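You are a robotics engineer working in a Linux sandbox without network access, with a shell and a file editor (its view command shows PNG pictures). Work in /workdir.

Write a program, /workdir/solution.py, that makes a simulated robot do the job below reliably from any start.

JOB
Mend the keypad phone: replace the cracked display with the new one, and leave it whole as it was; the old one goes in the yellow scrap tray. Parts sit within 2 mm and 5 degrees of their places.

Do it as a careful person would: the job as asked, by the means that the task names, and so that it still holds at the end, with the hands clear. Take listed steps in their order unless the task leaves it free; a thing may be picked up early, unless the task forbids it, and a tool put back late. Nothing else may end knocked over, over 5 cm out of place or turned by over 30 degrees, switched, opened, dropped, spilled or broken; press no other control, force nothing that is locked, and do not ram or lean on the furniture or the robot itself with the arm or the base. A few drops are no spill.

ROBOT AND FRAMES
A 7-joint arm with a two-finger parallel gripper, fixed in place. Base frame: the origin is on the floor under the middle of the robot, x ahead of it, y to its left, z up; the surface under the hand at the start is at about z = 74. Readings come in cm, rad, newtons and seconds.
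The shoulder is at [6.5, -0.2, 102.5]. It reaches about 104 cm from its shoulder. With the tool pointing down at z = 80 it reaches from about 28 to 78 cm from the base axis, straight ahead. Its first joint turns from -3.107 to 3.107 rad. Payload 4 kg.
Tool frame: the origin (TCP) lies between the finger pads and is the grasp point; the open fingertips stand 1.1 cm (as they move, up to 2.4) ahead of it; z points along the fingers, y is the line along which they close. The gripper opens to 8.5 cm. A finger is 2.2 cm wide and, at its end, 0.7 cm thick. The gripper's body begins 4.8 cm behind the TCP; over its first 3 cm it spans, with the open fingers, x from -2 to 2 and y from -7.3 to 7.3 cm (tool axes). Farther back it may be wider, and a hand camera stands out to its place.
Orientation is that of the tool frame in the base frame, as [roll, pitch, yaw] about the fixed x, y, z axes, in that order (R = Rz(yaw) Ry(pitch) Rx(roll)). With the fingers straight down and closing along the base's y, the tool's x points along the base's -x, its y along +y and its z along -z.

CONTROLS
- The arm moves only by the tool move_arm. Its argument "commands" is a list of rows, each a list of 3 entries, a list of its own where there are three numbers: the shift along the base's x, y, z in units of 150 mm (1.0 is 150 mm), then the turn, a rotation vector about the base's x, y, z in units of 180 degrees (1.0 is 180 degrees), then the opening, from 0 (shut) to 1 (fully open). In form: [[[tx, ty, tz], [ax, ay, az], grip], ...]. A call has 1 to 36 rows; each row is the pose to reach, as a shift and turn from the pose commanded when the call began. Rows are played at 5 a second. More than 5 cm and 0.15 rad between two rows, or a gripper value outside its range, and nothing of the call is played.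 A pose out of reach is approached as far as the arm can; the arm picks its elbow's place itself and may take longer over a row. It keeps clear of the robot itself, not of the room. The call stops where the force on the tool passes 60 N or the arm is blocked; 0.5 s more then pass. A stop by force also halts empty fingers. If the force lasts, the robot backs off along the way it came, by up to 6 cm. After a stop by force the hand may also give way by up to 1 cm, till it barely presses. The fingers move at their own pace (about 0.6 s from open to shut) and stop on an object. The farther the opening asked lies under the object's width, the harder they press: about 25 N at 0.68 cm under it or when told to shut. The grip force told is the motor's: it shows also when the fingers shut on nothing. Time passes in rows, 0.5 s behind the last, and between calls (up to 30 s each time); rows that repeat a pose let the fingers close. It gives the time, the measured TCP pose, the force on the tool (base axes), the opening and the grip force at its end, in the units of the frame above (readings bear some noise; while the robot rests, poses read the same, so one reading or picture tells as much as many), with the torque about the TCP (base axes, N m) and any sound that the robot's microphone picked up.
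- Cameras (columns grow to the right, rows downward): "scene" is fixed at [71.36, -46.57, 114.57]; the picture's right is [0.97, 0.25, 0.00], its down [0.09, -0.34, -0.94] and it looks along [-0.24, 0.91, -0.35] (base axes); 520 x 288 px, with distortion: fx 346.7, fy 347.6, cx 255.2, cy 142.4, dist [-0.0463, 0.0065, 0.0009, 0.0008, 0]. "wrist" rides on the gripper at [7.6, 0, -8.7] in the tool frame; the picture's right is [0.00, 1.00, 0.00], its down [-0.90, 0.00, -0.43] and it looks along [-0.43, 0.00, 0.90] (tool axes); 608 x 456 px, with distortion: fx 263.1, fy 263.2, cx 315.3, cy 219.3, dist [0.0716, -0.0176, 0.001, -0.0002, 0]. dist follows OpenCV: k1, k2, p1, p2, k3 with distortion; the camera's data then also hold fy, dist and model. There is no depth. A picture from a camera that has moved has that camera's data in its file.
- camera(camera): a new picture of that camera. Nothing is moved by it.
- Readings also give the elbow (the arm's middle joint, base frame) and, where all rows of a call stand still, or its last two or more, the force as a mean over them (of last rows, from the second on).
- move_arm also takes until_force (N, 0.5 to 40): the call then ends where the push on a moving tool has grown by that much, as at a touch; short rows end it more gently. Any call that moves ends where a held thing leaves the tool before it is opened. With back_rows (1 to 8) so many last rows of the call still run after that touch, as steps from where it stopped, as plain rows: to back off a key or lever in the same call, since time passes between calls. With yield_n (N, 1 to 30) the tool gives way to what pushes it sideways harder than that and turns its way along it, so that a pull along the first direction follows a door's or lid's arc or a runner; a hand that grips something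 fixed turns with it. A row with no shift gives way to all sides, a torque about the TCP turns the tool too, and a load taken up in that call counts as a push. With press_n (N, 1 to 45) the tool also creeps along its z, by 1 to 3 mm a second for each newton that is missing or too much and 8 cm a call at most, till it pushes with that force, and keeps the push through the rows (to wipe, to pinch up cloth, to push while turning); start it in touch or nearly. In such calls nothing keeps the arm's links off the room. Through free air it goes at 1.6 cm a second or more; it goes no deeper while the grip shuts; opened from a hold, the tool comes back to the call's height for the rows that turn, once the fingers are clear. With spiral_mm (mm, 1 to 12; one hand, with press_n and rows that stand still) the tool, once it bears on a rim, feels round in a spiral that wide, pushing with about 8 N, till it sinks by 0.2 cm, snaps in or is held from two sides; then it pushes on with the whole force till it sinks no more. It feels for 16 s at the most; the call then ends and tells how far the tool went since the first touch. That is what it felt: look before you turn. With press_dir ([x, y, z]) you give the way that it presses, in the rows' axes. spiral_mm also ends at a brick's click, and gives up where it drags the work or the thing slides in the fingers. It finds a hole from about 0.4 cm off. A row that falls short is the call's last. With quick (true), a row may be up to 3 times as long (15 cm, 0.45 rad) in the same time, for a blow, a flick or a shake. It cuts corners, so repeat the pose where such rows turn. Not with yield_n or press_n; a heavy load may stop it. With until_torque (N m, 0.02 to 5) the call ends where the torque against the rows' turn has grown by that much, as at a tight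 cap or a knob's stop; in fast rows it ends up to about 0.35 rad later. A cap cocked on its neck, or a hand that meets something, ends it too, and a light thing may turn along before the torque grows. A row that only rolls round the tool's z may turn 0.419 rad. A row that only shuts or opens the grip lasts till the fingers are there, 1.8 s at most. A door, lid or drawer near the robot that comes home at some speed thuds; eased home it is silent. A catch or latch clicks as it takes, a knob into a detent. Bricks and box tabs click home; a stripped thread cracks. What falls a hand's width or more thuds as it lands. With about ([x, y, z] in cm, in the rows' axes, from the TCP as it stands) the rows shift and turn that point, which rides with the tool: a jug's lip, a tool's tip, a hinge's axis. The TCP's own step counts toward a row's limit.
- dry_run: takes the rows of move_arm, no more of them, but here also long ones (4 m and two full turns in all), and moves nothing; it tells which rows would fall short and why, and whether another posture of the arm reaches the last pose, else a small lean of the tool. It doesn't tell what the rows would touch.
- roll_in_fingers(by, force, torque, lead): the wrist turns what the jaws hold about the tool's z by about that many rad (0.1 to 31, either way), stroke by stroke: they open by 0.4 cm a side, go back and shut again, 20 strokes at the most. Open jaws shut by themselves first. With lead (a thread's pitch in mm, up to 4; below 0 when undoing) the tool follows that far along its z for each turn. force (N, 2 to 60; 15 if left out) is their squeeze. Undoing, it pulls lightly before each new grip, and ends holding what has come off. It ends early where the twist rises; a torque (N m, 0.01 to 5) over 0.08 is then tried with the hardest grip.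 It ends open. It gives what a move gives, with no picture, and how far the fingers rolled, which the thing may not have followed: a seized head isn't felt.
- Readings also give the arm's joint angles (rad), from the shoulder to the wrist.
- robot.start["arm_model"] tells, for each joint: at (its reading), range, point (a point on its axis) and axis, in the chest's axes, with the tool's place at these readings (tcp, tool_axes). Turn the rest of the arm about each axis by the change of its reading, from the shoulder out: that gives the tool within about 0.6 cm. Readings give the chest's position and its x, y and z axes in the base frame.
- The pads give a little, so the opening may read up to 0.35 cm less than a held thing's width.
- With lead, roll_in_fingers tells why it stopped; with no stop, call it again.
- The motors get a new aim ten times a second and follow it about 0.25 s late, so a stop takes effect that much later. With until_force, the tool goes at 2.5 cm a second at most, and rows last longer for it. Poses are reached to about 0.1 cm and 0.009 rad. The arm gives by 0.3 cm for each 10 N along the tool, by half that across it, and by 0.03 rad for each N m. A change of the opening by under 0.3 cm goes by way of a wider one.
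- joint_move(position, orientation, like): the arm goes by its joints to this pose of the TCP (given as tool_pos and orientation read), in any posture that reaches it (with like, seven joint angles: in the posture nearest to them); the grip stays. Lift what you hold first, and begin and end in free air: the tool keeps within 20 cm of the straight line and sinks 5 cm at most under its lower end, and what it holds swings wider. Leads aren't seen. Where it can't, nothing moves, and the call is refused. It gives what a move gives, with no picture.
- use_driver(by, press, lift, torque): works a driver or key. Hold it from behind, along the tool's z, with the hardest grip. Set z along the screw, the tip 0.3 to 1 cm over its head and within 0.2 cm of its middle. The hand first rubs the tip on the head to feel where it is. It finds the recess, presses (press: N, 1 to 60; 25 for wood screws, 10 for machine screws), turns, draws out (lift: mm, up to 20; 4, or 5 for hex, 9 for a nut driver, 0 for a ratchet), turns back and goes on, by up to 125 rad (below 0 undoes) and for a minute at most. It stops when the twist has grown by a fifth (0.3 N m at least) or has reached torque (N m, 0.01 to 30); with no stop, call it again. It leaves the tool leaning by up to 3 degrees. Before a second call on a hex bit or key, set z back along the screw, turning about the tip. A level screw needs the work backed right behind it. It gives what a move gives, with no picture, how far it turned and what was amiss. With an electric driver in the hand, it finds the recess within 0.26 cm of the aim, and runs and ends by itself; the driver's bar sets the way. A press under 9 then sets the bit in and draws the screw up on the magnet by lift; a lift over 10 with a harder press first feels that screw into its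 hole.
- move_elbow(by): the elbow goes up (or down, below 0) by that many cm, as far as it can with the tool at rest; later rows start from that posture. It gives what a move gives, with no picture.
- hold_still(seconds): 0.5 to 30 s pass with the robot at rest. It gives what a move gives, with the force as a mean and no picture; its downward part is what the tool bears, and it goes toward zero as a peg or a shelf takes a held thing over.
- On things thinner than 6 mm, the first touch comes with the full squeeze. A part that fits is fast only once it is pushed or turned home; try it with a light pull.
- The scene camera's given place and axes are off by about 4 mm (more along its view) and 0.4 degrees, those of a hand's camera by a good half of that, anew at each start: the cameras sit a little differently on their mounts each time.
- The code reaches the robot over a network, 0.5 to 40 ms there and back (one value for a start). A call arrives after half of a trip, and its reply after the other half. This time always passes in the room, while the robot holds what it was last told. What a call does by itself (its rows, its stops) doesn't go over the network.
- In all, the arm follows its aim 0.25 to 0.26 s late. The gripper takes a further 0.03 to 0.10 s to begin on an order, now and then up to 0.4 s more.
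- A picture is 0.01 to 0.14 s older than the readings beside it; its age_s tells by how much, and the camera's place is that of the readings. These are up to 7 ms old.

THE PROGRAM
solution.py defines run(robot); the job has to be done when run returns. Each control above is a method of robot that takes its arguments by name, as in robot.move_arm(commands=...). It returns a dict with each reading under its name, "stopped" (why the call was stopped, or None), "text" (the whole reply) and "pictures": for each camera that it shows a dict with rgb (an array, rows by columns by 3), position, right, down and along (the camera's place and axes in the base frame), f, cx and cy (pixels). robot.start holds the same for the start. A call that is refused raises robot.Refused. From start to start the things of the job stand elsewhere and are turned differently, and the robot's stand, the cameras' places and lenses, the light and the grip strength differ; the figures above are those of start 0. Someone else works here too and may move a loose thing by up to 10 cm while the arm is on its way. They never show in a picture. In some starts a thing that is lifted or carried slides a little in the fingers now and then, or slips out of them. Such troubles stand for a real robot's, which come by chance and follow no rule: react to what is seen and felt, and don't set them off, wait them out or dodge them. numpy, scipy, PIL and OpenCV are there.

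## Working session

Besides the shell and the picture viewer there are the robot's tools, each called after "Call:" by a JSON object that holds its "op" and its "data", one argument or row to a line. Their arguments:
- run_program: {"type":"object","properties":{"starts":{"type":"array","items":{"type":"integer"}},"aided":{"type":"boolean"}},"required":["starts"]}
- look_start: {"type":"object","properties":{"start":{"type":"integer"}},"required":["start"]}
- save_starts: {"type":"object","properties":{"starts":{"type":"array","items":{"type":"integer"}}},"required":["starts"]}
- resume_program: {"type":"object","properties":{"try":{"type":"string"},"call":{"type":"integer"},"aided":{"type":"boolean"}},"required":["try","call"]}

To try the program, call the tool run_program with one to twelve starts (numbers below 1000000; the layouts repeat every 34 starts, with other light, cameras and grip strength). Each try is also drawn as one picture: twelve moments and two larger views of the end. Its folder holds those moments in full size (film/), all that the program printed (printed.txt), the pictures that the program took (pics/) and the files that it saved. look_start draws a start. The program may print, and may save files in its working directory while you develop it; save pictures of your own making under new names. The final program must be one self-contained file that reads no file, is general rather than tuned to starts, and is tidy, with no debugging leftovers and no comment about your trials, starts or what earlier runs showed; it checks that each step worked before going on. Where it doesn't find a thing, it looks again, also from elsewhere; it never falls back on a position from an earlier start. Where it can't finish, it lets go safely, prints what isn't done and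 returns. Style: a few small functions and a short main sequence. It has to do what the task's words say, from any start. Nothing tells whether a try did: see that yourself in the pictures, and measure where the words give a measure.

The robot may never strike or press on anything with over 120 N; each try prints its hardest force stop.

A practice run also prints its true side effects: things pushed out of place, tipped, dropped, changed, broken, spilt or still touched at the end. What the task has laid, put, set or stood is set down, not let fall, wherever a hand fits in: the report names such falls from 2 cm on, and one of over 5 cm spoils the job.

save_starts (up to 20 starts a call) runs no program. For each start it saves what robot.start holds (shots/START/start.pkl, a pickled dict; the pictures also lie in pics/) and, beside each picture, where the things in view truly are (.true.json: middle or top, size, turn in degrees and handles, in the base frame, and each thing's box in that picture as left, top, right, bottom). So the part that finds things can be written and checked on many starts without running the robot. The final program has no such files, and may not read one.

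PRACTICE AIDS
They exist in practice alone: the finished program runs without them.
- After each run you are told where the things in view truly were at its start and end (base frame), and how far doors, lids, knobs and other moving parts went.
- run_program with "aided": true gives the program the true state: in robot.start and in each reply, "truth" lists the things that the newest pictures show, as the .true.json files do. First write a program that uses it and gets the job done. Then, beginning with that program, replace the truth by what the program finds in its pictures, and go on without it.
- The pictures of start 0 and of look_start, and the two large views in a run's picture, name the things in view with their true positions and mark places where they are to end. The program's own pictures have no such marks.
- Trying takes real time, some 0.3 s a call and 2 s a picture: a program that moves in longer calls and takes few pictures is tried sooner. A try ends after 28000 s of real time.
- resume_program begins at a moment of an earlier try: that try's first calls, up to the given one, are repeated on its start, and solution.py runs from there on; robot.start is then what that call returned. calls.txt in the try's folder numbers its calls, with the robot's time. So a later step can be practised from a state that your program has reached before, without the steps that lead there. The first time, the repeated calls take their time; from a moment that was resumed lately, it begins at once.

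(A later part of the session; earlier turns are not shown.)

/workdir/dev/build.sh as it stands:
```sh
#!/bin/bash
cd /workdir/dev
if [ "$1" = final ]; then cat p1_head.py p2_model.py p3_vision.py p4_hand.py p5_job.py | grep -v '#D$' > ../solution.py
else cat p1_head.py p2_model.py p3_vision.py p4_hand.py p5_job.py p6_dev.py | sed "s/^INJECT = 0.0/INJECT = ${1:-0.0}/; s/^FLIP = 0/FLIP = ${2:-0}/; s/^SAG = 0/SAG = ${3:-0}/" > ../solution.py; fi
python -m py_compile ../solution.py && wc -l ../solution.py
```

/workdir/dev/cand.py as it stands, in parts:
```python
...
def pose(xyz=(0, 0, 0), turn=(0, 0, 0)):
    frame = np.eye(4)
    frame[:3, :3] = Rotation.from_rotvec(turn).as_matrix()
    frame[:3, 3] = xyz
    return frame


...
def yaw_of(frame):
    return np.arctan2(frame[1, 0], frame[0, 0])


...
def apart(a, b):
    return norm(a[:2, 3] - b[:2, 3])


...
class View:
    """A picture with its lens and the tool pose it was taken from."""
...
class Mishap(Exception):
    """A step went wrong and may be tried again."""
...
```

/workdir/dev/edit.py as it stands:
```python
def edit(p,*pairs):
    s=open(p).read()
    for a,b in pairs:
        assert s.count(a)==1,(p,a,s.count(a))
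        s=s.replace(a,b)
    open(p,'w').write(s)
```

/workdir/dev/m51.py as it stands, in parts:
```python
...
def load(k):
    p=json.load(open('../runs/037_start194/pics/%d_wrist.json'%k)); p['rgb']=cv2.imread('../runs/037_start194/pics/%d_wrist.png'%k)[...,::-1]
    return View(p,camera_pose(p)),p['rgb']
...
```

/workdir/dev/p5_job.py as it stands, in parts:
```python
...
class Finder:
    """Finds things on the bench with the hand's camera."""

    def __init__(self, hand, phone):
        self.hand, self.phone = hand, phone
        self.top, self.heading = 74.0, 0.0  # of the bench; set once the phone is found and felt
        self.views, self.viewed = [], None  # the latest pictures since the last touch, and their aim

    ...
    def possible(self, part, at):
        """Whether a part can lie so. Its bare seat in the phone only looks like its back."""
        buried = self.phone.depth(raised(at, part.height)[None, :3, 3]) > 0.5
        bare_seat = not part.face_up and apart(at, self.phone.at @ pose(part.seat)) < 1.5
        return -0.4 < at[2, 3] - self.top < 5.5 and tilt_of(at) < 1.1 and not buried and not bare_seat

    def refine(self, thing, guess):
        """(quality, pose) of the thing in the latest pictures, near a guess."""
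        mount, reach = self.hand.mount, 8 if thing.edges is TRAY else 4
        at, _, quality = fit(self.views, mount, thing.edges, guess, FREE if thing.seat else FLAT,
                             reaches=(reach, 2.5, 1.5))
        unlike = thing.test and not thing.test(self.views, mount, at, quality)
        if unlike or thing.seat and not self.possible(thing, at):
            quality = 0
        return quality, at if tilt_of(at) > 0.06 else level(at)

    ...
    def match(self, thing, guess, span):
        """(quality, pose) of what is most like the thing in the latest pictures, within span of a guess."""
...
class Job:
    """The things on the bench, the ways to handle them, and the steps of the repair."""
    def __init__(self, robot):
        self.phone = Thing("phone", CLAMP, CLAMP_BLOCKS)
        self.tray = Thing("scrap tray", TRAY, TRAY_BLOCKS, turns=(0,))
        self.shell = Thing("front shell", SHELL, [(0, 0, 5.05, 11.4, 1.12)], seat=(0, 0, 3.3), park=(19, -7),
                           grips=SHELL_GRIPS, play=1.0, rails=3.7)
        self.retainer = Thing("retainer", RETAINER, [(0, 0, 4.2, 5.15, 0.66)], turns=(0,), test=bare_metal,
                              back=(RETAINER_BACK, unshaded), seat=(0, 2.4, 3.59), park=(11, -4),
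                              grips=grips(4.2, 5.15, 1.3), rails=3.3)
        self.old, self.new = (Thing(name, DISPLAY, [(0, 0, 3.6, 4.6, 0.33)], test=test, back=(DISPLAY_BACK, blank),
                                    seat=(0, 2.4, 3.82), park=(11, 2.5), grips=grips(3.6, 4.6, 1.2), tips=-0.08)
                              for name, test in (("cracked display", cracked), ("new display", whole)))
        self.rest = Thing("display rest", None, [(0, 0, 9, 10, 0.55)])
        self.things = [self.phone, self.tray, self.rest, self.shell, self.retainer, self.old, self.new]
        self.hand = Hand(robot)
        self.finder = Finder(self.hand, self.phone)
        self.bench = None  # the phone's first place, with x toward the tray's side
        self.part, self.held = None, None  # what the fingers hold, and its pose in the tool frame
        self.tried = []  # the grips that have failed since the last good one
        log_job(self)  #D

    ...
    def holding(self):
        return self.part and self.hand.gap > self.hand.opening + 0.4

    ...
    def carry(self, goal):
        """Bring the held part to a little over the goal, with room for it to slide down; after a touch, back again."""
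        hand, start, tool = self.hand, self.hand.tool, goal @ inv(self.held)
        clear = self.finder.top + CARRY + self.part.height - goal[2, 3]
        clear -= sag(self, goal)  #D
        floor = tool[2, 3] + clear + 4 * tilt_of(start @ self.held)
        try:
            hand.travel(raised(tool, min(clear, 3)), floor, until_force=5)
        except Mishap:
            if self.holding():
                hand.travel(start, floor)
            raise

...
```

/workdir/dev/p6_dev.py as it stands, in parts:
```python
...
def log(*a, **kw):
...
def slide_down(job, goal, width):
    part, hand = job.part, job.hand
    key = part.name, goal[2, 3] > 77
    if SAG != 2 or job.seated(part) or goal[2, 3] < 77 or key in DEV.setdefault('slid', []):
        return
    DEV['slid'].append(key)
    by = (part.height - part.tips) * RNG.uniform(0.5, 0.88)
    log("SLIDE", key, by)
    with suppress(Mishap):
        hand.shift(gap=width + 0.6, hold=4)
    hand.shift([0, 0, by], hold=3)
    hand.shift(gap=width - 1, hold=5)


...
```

```bash
cd /workdir/dev && python - <<'E'
from edit import edit
edit('p5_job.py',
('''    def __init__(self, hand, phone):
        self.hand, self.phone = hand, phone
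''','''    def __init__(self, hand, phone, parts):
        self.hand, self.phone, self.parts = hand, phone, parts
'''),
('''        self.finder = Finder(self.hand, self.phone)
''','''        self.finder = Finder(self.hand, self.phone, [thing for thing in self.things if thing.seat])
'''),
('''    def refine(self, thing, guess):
''','''    def taken(self, part, at):
        """Whether another part lies on the bench at this place."""
        others = [other.at for other in self.parts if other.name != part.name]
        return any(apart(other, at) < 2.5 and apart(other, self.phone.at) > 7 for other in others)

    def refine(self, thing, guess):
'''),
('''        if unlike or thing.seat and not self.possible(thing, at):
''','''        if unlike or thing.seat and (not self.possible(thing, at) or quality < 0.85 and self.taken(thing, at)):
'''),
('''        hand, start, tool = self.hand, self.hand.tool, goal @ inv(self.held)
''','''        if not self.holding():
            raise Mishap(f"the {self.part.name} has slipped out")
        hand, start, tool = self.hand, self.hand.tool, goal @ inv(self.held)
'''))
edit('p6_dev.py',("RNG.uniform(0.5, 0.88)","RNG.uniform(*((0.55, 0.75) if part is job.shell else (0.35, 0.8)))"))
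E
cd .. && bash dev/build.sh final && cp solution.py dev/cand.py && awk 'length>120' solution.py; cd dev && cat > m54.py <<'E'
import glob,re,pickle,types
from cand import *
from multiprocessing import Pool
np.set_printoptions(precision=2,suppress=True,linewidth=200)
A=lambda s:np.array(s.split(),float)
def one(c):
    d,n,rel=c
    vs=[f for f in sorted(glob.glob(d+'/v*.pkl')) if int(f[-7:-4])<=n][-2:]
    V=[pickle.load(open(f,'rb')) for f in vs]
    rob=types.SimpleNamespace(start=dict(tool_pos=[0,0,0],orientation=[0,0,0],finger_gap=8,contact_force=[0,0,0],text='',pictures=dict(wrist=V[0]['pic'])))
    j=Job(rob); j.hand.mount=V[0]['mount']; j.phone.at=V[0]['phone']; f=j.finder; f.top=j.phone.at[2,3]; f.heading=yaw_of(j.phone.at)
    j.shell.at=j.phone.at@pose([19,-7,0]); j.retainer.at=j.phone.at@pose([11,-4,0]); j.old.at=j.phone.at@pose([39,0,.4]); j.new.at=j.phone.at@pose(rel)
    f.views=[View(v['pic'],v['tool']) for v in V]
    q,at=f.match(j.new,j.new.at,10)
    return d[-11:],n,round(q,2),(inv(j.phone.at)@at)[:3,3]
if __name__=='__main__':
    C=[]
    for d in glob.glob('/workdir/runs/044_start*'):
        seen=set()
        for l in open(d+'/log.txt'):
            m=re.match(r'#(\d+) sight new display 17 \d+ (\S+) rel \[(.*?)\] \[(.*?)\] ERR \[(.*?)\]',l)
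            if m and float(m[2])>.62 and norm(A(m[5])[:2])>10 and m[1] not in seen: seen.add(m[1]); C.append((d,int(m[1]),A(m[3])))
    with Pool(2) as p: R=p.map(one,C[::2])
    for r in R: print(*r)
E
time python m54.py
```

```text
906 ../solution.py
044_start21 241 0.33 [ 18.78 -11.78  -0.24]
044_start21 306 0.32 [18.57 -9.65  3.11]
044_start21 338 0.51 [18.8  -3.59 -0.04]
044_start21 386 0.61 [18.41 -3.57 -0.16]
044_start21 439 0.33 [ 18.75 -11.89  -0.2 ]
044_start21 505 0.3 [14.39 -3.69  0.31]
/044_start2 208 0.33 [ 7.7  -3.58  0.02]
/044_start2 253 0.3 [ 7.55 -3.98  0.69]
/044_start2 308 0.28 [14.48 -3.58  0.19]
/044_start2 359 0.18 [0.79 4.07 4.05]
/044_start2 414 0.32 [14.1  -2.62 -0.07]
/044_start2 456 0.24 [0.26 4.51 3.29]
044_start30 263 0.63 [18.13 -9.37 -0.14]
044_start30 311 0.25 [ 18.54 -10.23   2.51]
044_start30 364 0.58 [ 19.35 -10.21   0.19]
044_start30 412 0.7 [17.79 -3.85 -0.15]
044_start30 435 0.58 [17.75 -9.2  -0.14]
044_start27 206 0.35 [ 7.77 -4.14  0.06]
044_start27 264 0.21 [0.68 4.06 3.63]
044_start27 331 0.36 [14.52 -3.44  0.47]
044_start27 382 0.22 [0.83 3.81 4.24]
044_start27 445 0.33 [ 7.71 -3.76 -0.15]
044_start27 508 0.31 [ 7.74 -3.26  0.37]
real	2m36.569s
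user	5m1.318s
sys	0m0.248s
```

```bash
cd /workdir/dev && python - <<'E'
from edit import edit
edit('p5_job.py',
('''        others = [other.at for other in self.parts if other.name != part.name]
        return any(apart(other, at) < 2.5 and apart(other, self.phone.at) > 7 for other in others)
''','''        others = [other for other in self.parts if other.name != part.name and apart(other.at, self.phone.at) > 7]
        return any((abs((inv(other.at) @ at)[:2, 3]) < other.size / 2).all() for other in others)
'''))
E
cd .. && bash dev/build.sh final && cp solution.py dev/cand.py && awk 'length>120' solution.py; cd dev && python m54.py | awk '{print $1,$2,$3}' | sort -k3 -n | tail -5; cd .. && bash dev/build.sh 0 0 2
```

```text
906 ../solution.py
044_start30 311 0.35
044_start27 331 0.36
044_start30 263 0.37
044_start30 364 0.37
044_start30 435 0.39
1075 ../solution.py
```

Call:
{"op": "run_program", "data": {
  "starts": [2,21,27,30,7,13],
  "aided": true
}}

```text
start 2: the program ran to its end; ended at 758 s after 559 calls; force stops 0; side effects: none; picture: runs/045_start2/film.png
truly, at the start (base frame, cm): new display middle [26.4, 61.3, 75.5], turned -75.0 degrees; phone keypad middle [38.3, 51.1, 78.1], turned -45.0 degrees; display retainer middle [42.0, 54.7, 77.9], turned -45.0 degrees; red front shell middle [40.3, 53.0, 77.9], turned -45.0 degrees; cracked display middle [42.0, 54.7, 78.0], turned -45.0 degrees; scrap top [67.9, 25.5, 74.4], turned -45.0 degrees; yellow scrap tray middle [67.9, 25.5, 75.2], turned -45.0 degrees; clamped keypad phone middle [40.2, 53.0, 76.0], turned -45.0 degrees; repair leaflet middle [68.4, 56.0, 87.3], turned -46.0 degrees
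truly, at the end (base frame, cm): new display middle [42.0, 54.8, 78.0], turned -45.0 degrees; phone keypad middle [38.3, 51.1, 78.1], turned -45.0 degrees; red front shell middle [40.3, 53.0, 77.9], turned -45.0 degrees; cracked display middle [67.8, 25.4, 74.6], turned -45.0 degrees; scrap top [67.9, 25.5, 74.4], turned -45.0 degrees; clamped keypad phone middle [40.2, 53.0, 76.0], turned -45.0 degrees; display rest middle [26.4, 61.2, 74.6], turned -75.0 degrees; repair leaflet middle [68.4, 56.0, 87.3], turned -46.0 degrees; purple test plug middle [15.5, 67.0, 74.5], turned 45.0 degrees; blue test plug middle [12.5, 65.0, 74.6], turned 45.0 degrees; yellow test plug middle [10.4, 62.2, 74.6], turned 45.0 degrees; test speaker middle [17.0, 79.9, 78.5], turned -45.0 degrees; stock carton of wick middle [52.2, 89.9, 78.2], turned -47.0 degrees; yellow scrap tray middle [67.9, 25.5, 75.2], turned -45.0 degrees; stock carton of fuses middle [47.6, 94.5, 77.3], turned -41.0 degrees
Mishap: the hand was stopped in row 7: the held thing left the tool
Mishap: the new display has slipped out
Mishap: the hand was stopped in row 5: the held thing left the tool
Mishap: the retainer has slipped out
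Mishap: the hand was stopped in row 5: the held thing left the tool
The phone is mended.

start 21: the program ran to its end; ended at 554 s after 404 calls; force stops 0; side effects: none; picture: runs/045_start21/film.png
truly, at the start (base frame, cm): new display middle [19.8, 65.2, 75.5], turned -34.0 degrees; phone keypad middle [34.8, 61.7, 78.1], turned -45.0 degrees; red front shell middle [36.8, 63.6, 77.9], turned -45.0 degrees; cracked display middle [38.5, 65.3, 78.0], turned -45.0 degrees; scrap top [64.3, 36.1, 74.4], turned -45.0 degrees; yellow scrap tray middle [64.3, 36.1, 75.2], turned -45.0 degrees; clamped keypad phone middle [36.7, 63.6, 76.0], turned -45.0 degrees
truly, at the end (base frame, cm): new display middle [38.4, 65.4, 78.0], turned -45.0 degrees; phone keypad middle [34.8, 61.7, 78.1], turned -45.0 degrees; red front shell middle [36.8, 63.6, 77.9], turned -45.0 degrees; cracked display middle [64.4, 35.9, 74.6], turned -45.0 degrees; scrap top [64.3, 36.1, 74.4], turned -45.0 degrees; clamped keypad phone middle [36.7, 63.6, 76.0], turned -45.0 degrees; display rest middle [19.8, 65.2, 74.6], turned -34.0 degrees; repair leaflet middle [63.0, 67.4, 87.3], turned -49.0 degrees; purple test plug middle [11.9, 77.6, 74.5], turned 45.0 degrees; blue test plug middle [9.0, 75.6, 74.6], turned 45.0 degrees; yellow test plug middle [6.8, 72.8, 74.6], turned 45.0 degrees; test speaker middle [13.4, 90.5, 78.5], turned -45.0 degrees; stock carton of wick middle [48.7, 100.5, 78.2], turned -47.0 degrees; yellow scrap tray middle [64.3, 36.1, 75.2], turned -45.0 degrees; stock carton of fuses middle [44.0, 105.2, 77.3], turned -41.0 degrees
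Mishap: the new display has slipped out
Mishap: the hand was stopped in row 5: the held thing left the tool
The phone is mended.

start 27: the program ran to its end; ended at 545 s after 405 calls; force stops 0; side effects: none; picture: runs/045_start27/film.png
truly, at the start (base frame, cm): new display middle [31.9, 64.6, 75.5], turned -46.0 degrees; phone keypad middle [38.3, 51.1, 78.1], turned -45.0 degrees; red front shell middle [40.3, 53.0, 77.9], turned -45.0 degrees; cracked display middle [42.0, 54.7, 78.0], turned -45.0 degrees; scrap top [67.9, 25.5, 74.4], turned -45.0 degrees; yellow test plug middle [10.4, 62.2, 74.6], turned 45.0 degrees; blue test plug middle [12.5, 65.0, 74.6], turned 45.0 degrees; purple test plug middle [15.5, 67.0, 74.5], turned 45.0 degrees; display rest middle [31.9, 64.6, 74.6], turned -46.0 degrees; test speaker middle [17.0, 79.9, 78.5], turned -45.0 degrees; clamped keypad phone middle [40.2, 53.0, 76.0], turned -45.0 degrees
truly, at the end (base frame, cm): new display middle [42.0, 54.8, 78.0], turned -45.0 degrees; phone keypad middle [38.3, 51.1, 78.1], turned -45.0 degrees; display retainer middle [42.0, 54.7, 77.9], turned -45.0 degrees; red front shell middle [40.3, 53.0, 77.9], turned -45.0 degrees; cracked display middle [68.0, 25.6, 74.6], turned -45.0 degrees; scrap top [67.9, 25.5, 74.4], turned -45.0 degrees; clamped keypad phone middle [40.2, 53.0, 76.0], turned -45.0 degrees; display rest middle [31.9, 64.6, 74.6], turned -46.0 degrees; repair leaflet middle [63.2, 59.5, 87.3], turned -43.0 degrees; purple test plug middle [15.5, 67.0, 74.5], turned 45.0 degrees; blue test plug middle [12.5, 65.0, 74.6], turned 45.0 degrees; yellow test plug middle [10.4, 62.2, 74.6], turned 45.0 degrees; test speaker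 middle [17.0, 79.9, 78.5], turned -45.0 degrees; yellow scrap tray middle [67.9, 25.5, 75.2], turned -45.0 degrees
Mishap: the hand was stopped in row 3: the held thing left the tool
The phone is mended.

start 30: the program ran to its end; ended at 550 s after 408 calls; force stops 0; side effects: none; picture: runs/045_start30/film.png
truly, at the start (base frame, cm): new display middle [25.8, 55.8, 75.5], turned -36.0 degrees; phone keypad middle [34.8, 47.5, 78.1], turned -45.0 degrees; red front shell middle [36.8, 49.5, 77.9], turned -45.0 degrees; cracked display middle [38.5, 51.2, 78.0], turned -45.0 degrees; scrap top [64.3, 21.9, 74.4], turned -45.0 degrees; clamped keypad phone middle [36.7, 49.4, 76.0], turned -45.0 degrees; yellow scrap tray middle [64.3, 21.9, 75.2], turned -45.0 degrees
truly, at the end (base frame, cm): new display middle [38.5, 51.2, 78.0], turned -45.0 degrees; phone keypad middle [34.8, 47.5, 78.1], turned -45.0 degrees; red front shell middle [36.8, 49.5, 77.9], turned -45.0 degrees; cracked display middle [64.3, 22.0, 74.6], turned -45.0 degrees; clamped keypad phone middle [36.7, 49.4, 76.0], turned -45.0 degrees; display rest middle [25.8, 55.8, 74.6], turned -36.0 degrees; repair leaflet middle [58.6, 59.3, 87.3], turned -46.0 degrees; purple test plug middle [11.9, 63.4, 74.5], turned 45.0 degrees; blue test plug middle [9.0, 61.4, 74.6], turned 45.0 degrees; yellow test plug middle [6.8, 58.6, 74.6], turned 45.0 degrees; test speaker middle [13.4, 76.4, 78.5], turned -45.0 degrees; stock carton of wick middle [48.7, 86.3, 78.2], turned -47.0 degrees; yellow scrap tray middle [64.4, 21.9, 75.2], turned -45.0 degrees
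Mishap: the new display has slipped out
The phone is mended.

start 7: the program ran to its end; ended at 600 s after 463 calls; force stops 0; side effects: none; picture: runs/045_start7/film.png
truly, at the start (base frame, cm): new display middle [22.9, 51.9, 75.5], turned -33.0 degrees; phone keypad middle [34.8, 40.5, 78.1], turned -45.0 degrees; display retainer middle [38.5, 44.1, 77.9], turned -45.0 degrees; red front shell middle [36.8, 42.4, 77.9], turned -45.0 degrees; cracked display middle [38.5, 44.1, 78.0], turned -45.0 degrees; scrap top [64.3, 14.9, 74.4], turned -45.0 degrees; yellow scrap tray middle [64.3, 14.9, 75.2], turned -45.0 degrees; clamped keypad phone middle [36.7, 42.4, 76.0], turned -45.0 degrees; repair leaflet middle [67.0, 41.6, 87.3], turned -44.0 degrees
truly, at the end (base frame, cm): new display middle [38.5, 44.1, 78.0], turned -45.0 degrees; phone keypad middle [34.8, 40.5, 78.1], turned -45.0 degrees; display retainer middle [38.5, 44.1, 77.9], turned -45.0 degrees; red front shell middle [36.8, 42.4, 77.9], turned -45.0 degrees; cracked display middle [64.3, 14.6, 74.6], turned -45.0 degrees; scrap top [64.4, 14.9, 74.4], turned -45.0 degrees; clamped keypad phone middle [36.7, 42.4, 76.0], turned -45.0 degrees; display rest middle [22.9, 51.9, 74.6], turned -33.0 degrees; repair leaflet middle [67.0, 41.6, 87.3], turned -44.0 degrees; purple test plug middle [11.9, 56.4, 74.5], turned 45.0 degrees; blue test plug middle [9.0, 54.4, 74.6], turned 45.0 degrees; yellow test plug middle [6.8, 51.5, 74.6], turned 45.0 degrees; test speaker middle [13.4, 69.3, 78.5], turned -45.0 degrees; stock carton of wick middle [48.7, 79.3, 78.2], turned -47.0 degrees; yellow scrap tray middle [64.4, 14.9, 75.2], turned -45.0 degrees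; stock carton of fuses middle [44.0, 83.9, 77.3], turned -41.0 degrees
Mishap: the hand was stopped in row 7: the held thing left the tool
Mishap: the hand was stopped in row 3: the held thing left the tool
Mishap: the new display has slipped out
Mishap: the hand was stopped in row 3: the held thing left the tool
Mishap: the hand was stopped in row 1: the held thing left the tool
The phone is mended.

start 13: the program ran to its end; ended at 517 s after 386 calls; force stops 0; side effects: none; picture: runs/045_start13/film.png
truly, at the start (base frame, cm): new display middle [21.0, 54.6, 75.5], turned -10.0 degrees; phone keypad middle [31.3, 44.0, 78.1], turned -45.0 degrees; red front shell middle [33.2, 46.0, 77.9], turned -45.0 degrees; cracked display middle [34.9, 47.7, 78.0], turned -45.0 degrees; scrap top [60.8, 18.4, 74.4], turned -45.0 degrees; yellow test plug middle [3.3, 55.1, 74.6], turned 45.0 degrees; blue test plug middle [5.4, 57.9, 74.6], turned 45.0 degrees; purple test plug middle [8.4, 59.9, 74.5], turned 45.0 degrees; display rest middle [21.0, 54.6, 74.6], turned -10.0 degrees; test speaker middle [9.9, 72.8, 78.5], turned -45.0 degrees; clamped keypad phone middle [33.2, 45.9, 76.0], turned -45.0 degrees
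truly, at the end (base frame, cm): new display middle [34.9, 47.6, 78.0], turned -45.0 degrees; phone keypad middle [31.3, 44.0, 78.1], turned -45.0 degrees; red front shell middle [33.2, 46.0, 77.9], turned -45.0 degrees; cracked display middle [60.9, 18.4, 74.6], turned -45.0 degrees; scrap top [60.8, 18.4, 74.4], turned -45.0 degrees; clamped keypad phone middle [33.2, 45.9, 76.0], turned -45.0 degrees; display rest middle [21.0, 54.6, 74.6], turned -10.0 degrees; repair leaflet middle [60.1, 50.4, 87.3], turned -48.0 degrees; purple test plug middle [8.4, 59.9, 74.5], turned 45.0 degrees; blue test plug middle [5.4, 57.9, 74.6], turned 45.0 degrees; yellow test plug middle [3.3, 55.1, 74.6], turned 45.0 degrees; test speaker middle [9.9, 72.8, 78.5], turned -45.0 degrees; stock carton of wick middle [45.2, 82.8, 78.2], turned -47.0 degrees; yellow scrap tray middle [60.8, 18.4, 75.2], turned -45.0 degrees; stock carton of fuses middle [40.5, 87.5, 77.3], turned -41.0 degrees
Mishap: the new display has slipped out
Mishap: the hand was stopped in row 6: the held thing left the tool
The phone is mended.
```

```bash
cd /workdir && bash dev/build.sh final && mkdir -p dev/bak/e && cp dev/p[1-6]_*.py dev/bak/e/ && cp solution.py dev/bak/final_e.py; for s in 2 21 27 30 7 13; do echo == $s; grep -E "SLIDE|[0-9] held |lowered|REGRIP|MISHAP|OFF" runs/045_start$s/log.txt | sed 's/ rel .*ERR/ ERR/; s/the hand was stopped in //' | grep -v "OFF.*\[ *-\?[0-9][0-9]\." | cut -c1-125; done
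```

```text
906 ../solution.py
== 2
#132 MISHAP row 7: the held thing left the tool
#200 SLIDE ('new display', np.True_) 0.22
#204 MISHAP the new display has slipped out
#230 MISHAP row 5: the held thing left the tool
#250 OFF new display [-9.64 -0.6  -3.84] [ 0.    0.   -6.98]
#331 held new display 1.00 [0.01 0.02 0.07] [ 0.  -0.1  0. ] ERR [ 0.01  0.11 -0.  ] yaw 0.2 tilt 0
#341 lowered -0.01 [ 0.05 -0.65  3.94] None [ 0.01 -0.03  0.01]
#353 OFF new display [-0.03  0.02  0.07] [ 0.    0.   -0.16]
#366 SLIDE ('retainer', np.True_) 0.41
#370 MISHAP the retainer has slipped out
#397 held retainer 0.91 [ 0.03 -0.14 -0.06] [-0.4  0.6 -0.5] ERR [ 0.06 -0.11 -0.1 ] yaw -0.3 tilt 0
#411 lowered -0.09 [-0.9  -1.2   7.43] snap [-0.08  0.02  0.09]
#425 OFF retainer [-0.    0.01  0.06] [0.  0.  0.2]
#469 SLIDE ('front shell', np.True_) 0.71
#473 MISHAP row 5: the held thing left the tool
#500 held front shell 0.83 [-0.01  0.    0.05] [ 0.7 -0.5 -0.1] ERR [ 0.01 -0.03  0.03] yaw -0.1 tilt 0
#518 lowered -0.01 [-0.71 -1.8   7.61] snap [-0.    0.03  0.01]
#532 OFF front shell [-0.    0.    0.05] [ 0.    0.   -0.04]
== 21
#165 SLIDE ('new display', np.True_) 0.22
#169 MISHAP the new display has slipped out
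#199 held new display 1.00 [ 0.06 -0.    0.03] [ 0.1 -1.9  0.1] ERR [0.03 0.01 0.1 ] yaw 0.0 tilt 2
#207 lowered 0.06 [-0.5  -0.44  3.82] None [ 0.03  0.03 -0.06]
#219 OFF new display [-0.04  0.    0.03] [0.   0.   0.12]
#232 SLIDE ('retainer', np.True_) 0.23
#235 MISHAP row 5: the held thing left the tool
#266 held retainer 0.83 [-0.02 -0.04 -0.01] [-0.6  0.   0.1] ERR [-0.03 -0.06 -0.07] yaw 0.0 tilt 0
#281 lowered -0.03 [-1.15 -0.37  7.89] snap [ 0.03 -0.02  0.03]
#295 OFF retainer [-0.   -0.01  0.05] [0.   0.   0.39]
#345 SLIDE ('front shell', np.True_) 0.59
#353 held front shell 0.94 [-0.06 -0.02 -0.55] [ 0.3 -0.3  0.2] ERR [-0.01  0.01  0.06] yaw -0.1 tilt 0
#369 lowered 0.03 [0.06 0.24 7.71] snap [-0.01  0.01 -0.03]
#382 OFF front shell [-0.    0.01  0.04] [0.   0.   0.05]
== 27
#162 SLIDE ('new display', np.True_) 0.32
#165 MISHAP row 3: the held thing left the tool
#193 held new display 1.00 [ 0.05 -0.03 -0.03] [ 0.2 -0.2 -0.6] ERR [-0.02 -0.01 -0.05] yaw -0.5 tilt 0
#205 lowered 0.00 [-0.58 -0.78  4.63] None [ 0.02 -0.06 -0.  ]
#216 OFF new display [-0.05  0.01 -0.02] [0.   0.   0.09]
#232 SLIDE ('retainer', np.True_) 0.39
#240 held retainer 0.93 [ 0.04 -0.1  -0.36] [-0.3  0.2 -0.4] ERR [ 0.   -0.06 -0.1 ] yaw -0.6 tilt 0
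#240 REGRIP
#272 held retainer 0.83 [-0.07 -0.12 -0.05] [-0.6  0.4 -0.5] ERR [-0.01  0.02 -0.04] yaw -0.8 tilt 0
#285 lowered 0.01 [-1.52 -1.14  7.49] snap [ 0.08 -0.02 -0.01]
#298 OFF retainer [0.   0.   0.04] [0.   0.   0.39]
#346 SLIDE ('front shell', np.True_) 0.64
#354 held front shell 0.93 [-0.03 -0.01 -0.59] [ 0.6 -0.5 -0.4] ERR [-0.01 -0.03 -0.05] yaw -0.7 tilt 0
#370 lowered 0.05 [-1.51 -1.82  8.1 ] snap [ 0.   -0.01 -0.05]
#383 OFF front shell [ 0.   -0.   -0.03] [0.   0.   0.01]
== 30
#176 SLIDE ('new display', np.True_) 0.30
#180 MISHAP the new display has slipped out
#214 held new display 1.00 [ 0.07 -0.06  0.04] [-0.2 -1.2 -0.3] ERR [ 0.05 -0.02 -0.05] yaw -0.3 tilt 1
#226 lowered -0.04 [-0.22 -0.77  3.61] None [0.03 0.03 0.04]
#239 OFF new display [ 0.02  0.05 -0.03] [0.   0.   0.16]
#253 SLIDE ('retainer', np.True_) 0.26
#261 held retainer 0.88 [-0.09 -0.08 -0.28] [-0.3 -0.8  0.1] ERR [ 0.01 -0.07 -0.12] yaw -0.3 tilt 1
#279 lowered -0.04 [-0.97 -1.28  7.05] snap [-0.01 -0.01  0.04]
#292 OFF retainer [0.   0.01 0.03] [ 0.   0.  -0.1]
#343 SLIDE ('front shell', np.True_) 0.65
#351 held front shell 0.88 [ 0.02  0.01 -0.64] [-0.2 -1.3 -0.2] ERR [ 0.02  0.01 -0.07] yaw -0.4 tilt 0
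#372 lowered -0.07 [-2.04 -1.22  7.37] snap [-0.02 -0.01  0.07]
#385 OFF front shell [-0.01 -0.01 -0.01] [0.   0.   0.19]
== 7
#134 MISHAP row 7: the held thing left the tool
#166 MISHAP row 3: the held thing left the tool
#236 SLIDE ('new display', np.True_) 0.28
#240 MISHAP the new display has slipped out
#268 held new display 1.00 [-0.08  0.01  0.14] [0.3 0.6 0.4] ERR [-0.04  0.02  0.05] yaw 0.0 tilt 1
#279 lowered -0.05 [-0.54 -0.76  4.3 ] None [-0.01 -0.02  0.05]
#289 OFF new display [0.02 0.01 0.09] [0.   0.   0.04]
#307 SLIDE ('retainer', np.True_) 0.24
#312 MISHAP row 3: the held thing left the tool
#347 held retainer 0.91 [-0.03 -0.05 -0.03] [ 0.2 -0.5  0.7] ERR [ 0.03  0.03 -0.03] yaw -0.4 tilt 1
#361 lowered -0.04 [-1.05 -2.78  8.94] snap [ 0.03 -0.02  0.04]
#375 OFF retainer [ 0.01 -0.02  0.  ] [0.   0.   0.21]
#422 SLIDE ('front shell', np.True_) 0.71
#429 MISHAP row 1: the held thing left the tool
#437 OFF front shell [0.04 0.   0.09] [ 0.    0.   -0.06]
== 13
#166 SLIDE ('new display', np.True_) 0.31
#170 MISHAP the new display has slipped out
#197 held new display 1.00 [0.02 0.04 0.05] [ 0.2 -1.  -0. ] ERR [0.02 0.03 0.09] yaw -0.2 tilt 0
#210 lowered 0.04 [0.32 0.92 3.42] None [-0.05  0.01 -0.04]
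#222 OFF new display [ 0.02 -0.02  0.02] [ 0.    0.   -0.08]
#236 SLIDE ('retainer', np.True_) 0.20
#244 held retainer 0.83 [-0.02 -0.04 -0.18] [-0.1 -0.5  0.1] ERR [-0.01 -0.05 -0.05] yaw -0.3 tilt 0
#257 lowered 0.16 [-1.71 -1.65  7.43] snap [-0.01 -0.01 -0.16]
#270 OFF retainer [0.01 0.02 0.05] [ 0.    0.   -0.24]
#312 SLIDE ('front shell', np.True_) 0.67
#315 MISHAP row 6: the held thing left the tool
#344 held front shell 0.81 [ 0.02 -0.02  0.03] [ 0.4 -0.4  0. ] ERR [-0.05  0.01  0.01] yaw -0.2 tilt 0
#353 lowered 0.64 [-0.75 -1.75  8.19] snap [ 0.01  0.01 -0.64]
#365 OFF front shell [0.01 0.01 0.01] [ 0.    0.   -0.05]
```

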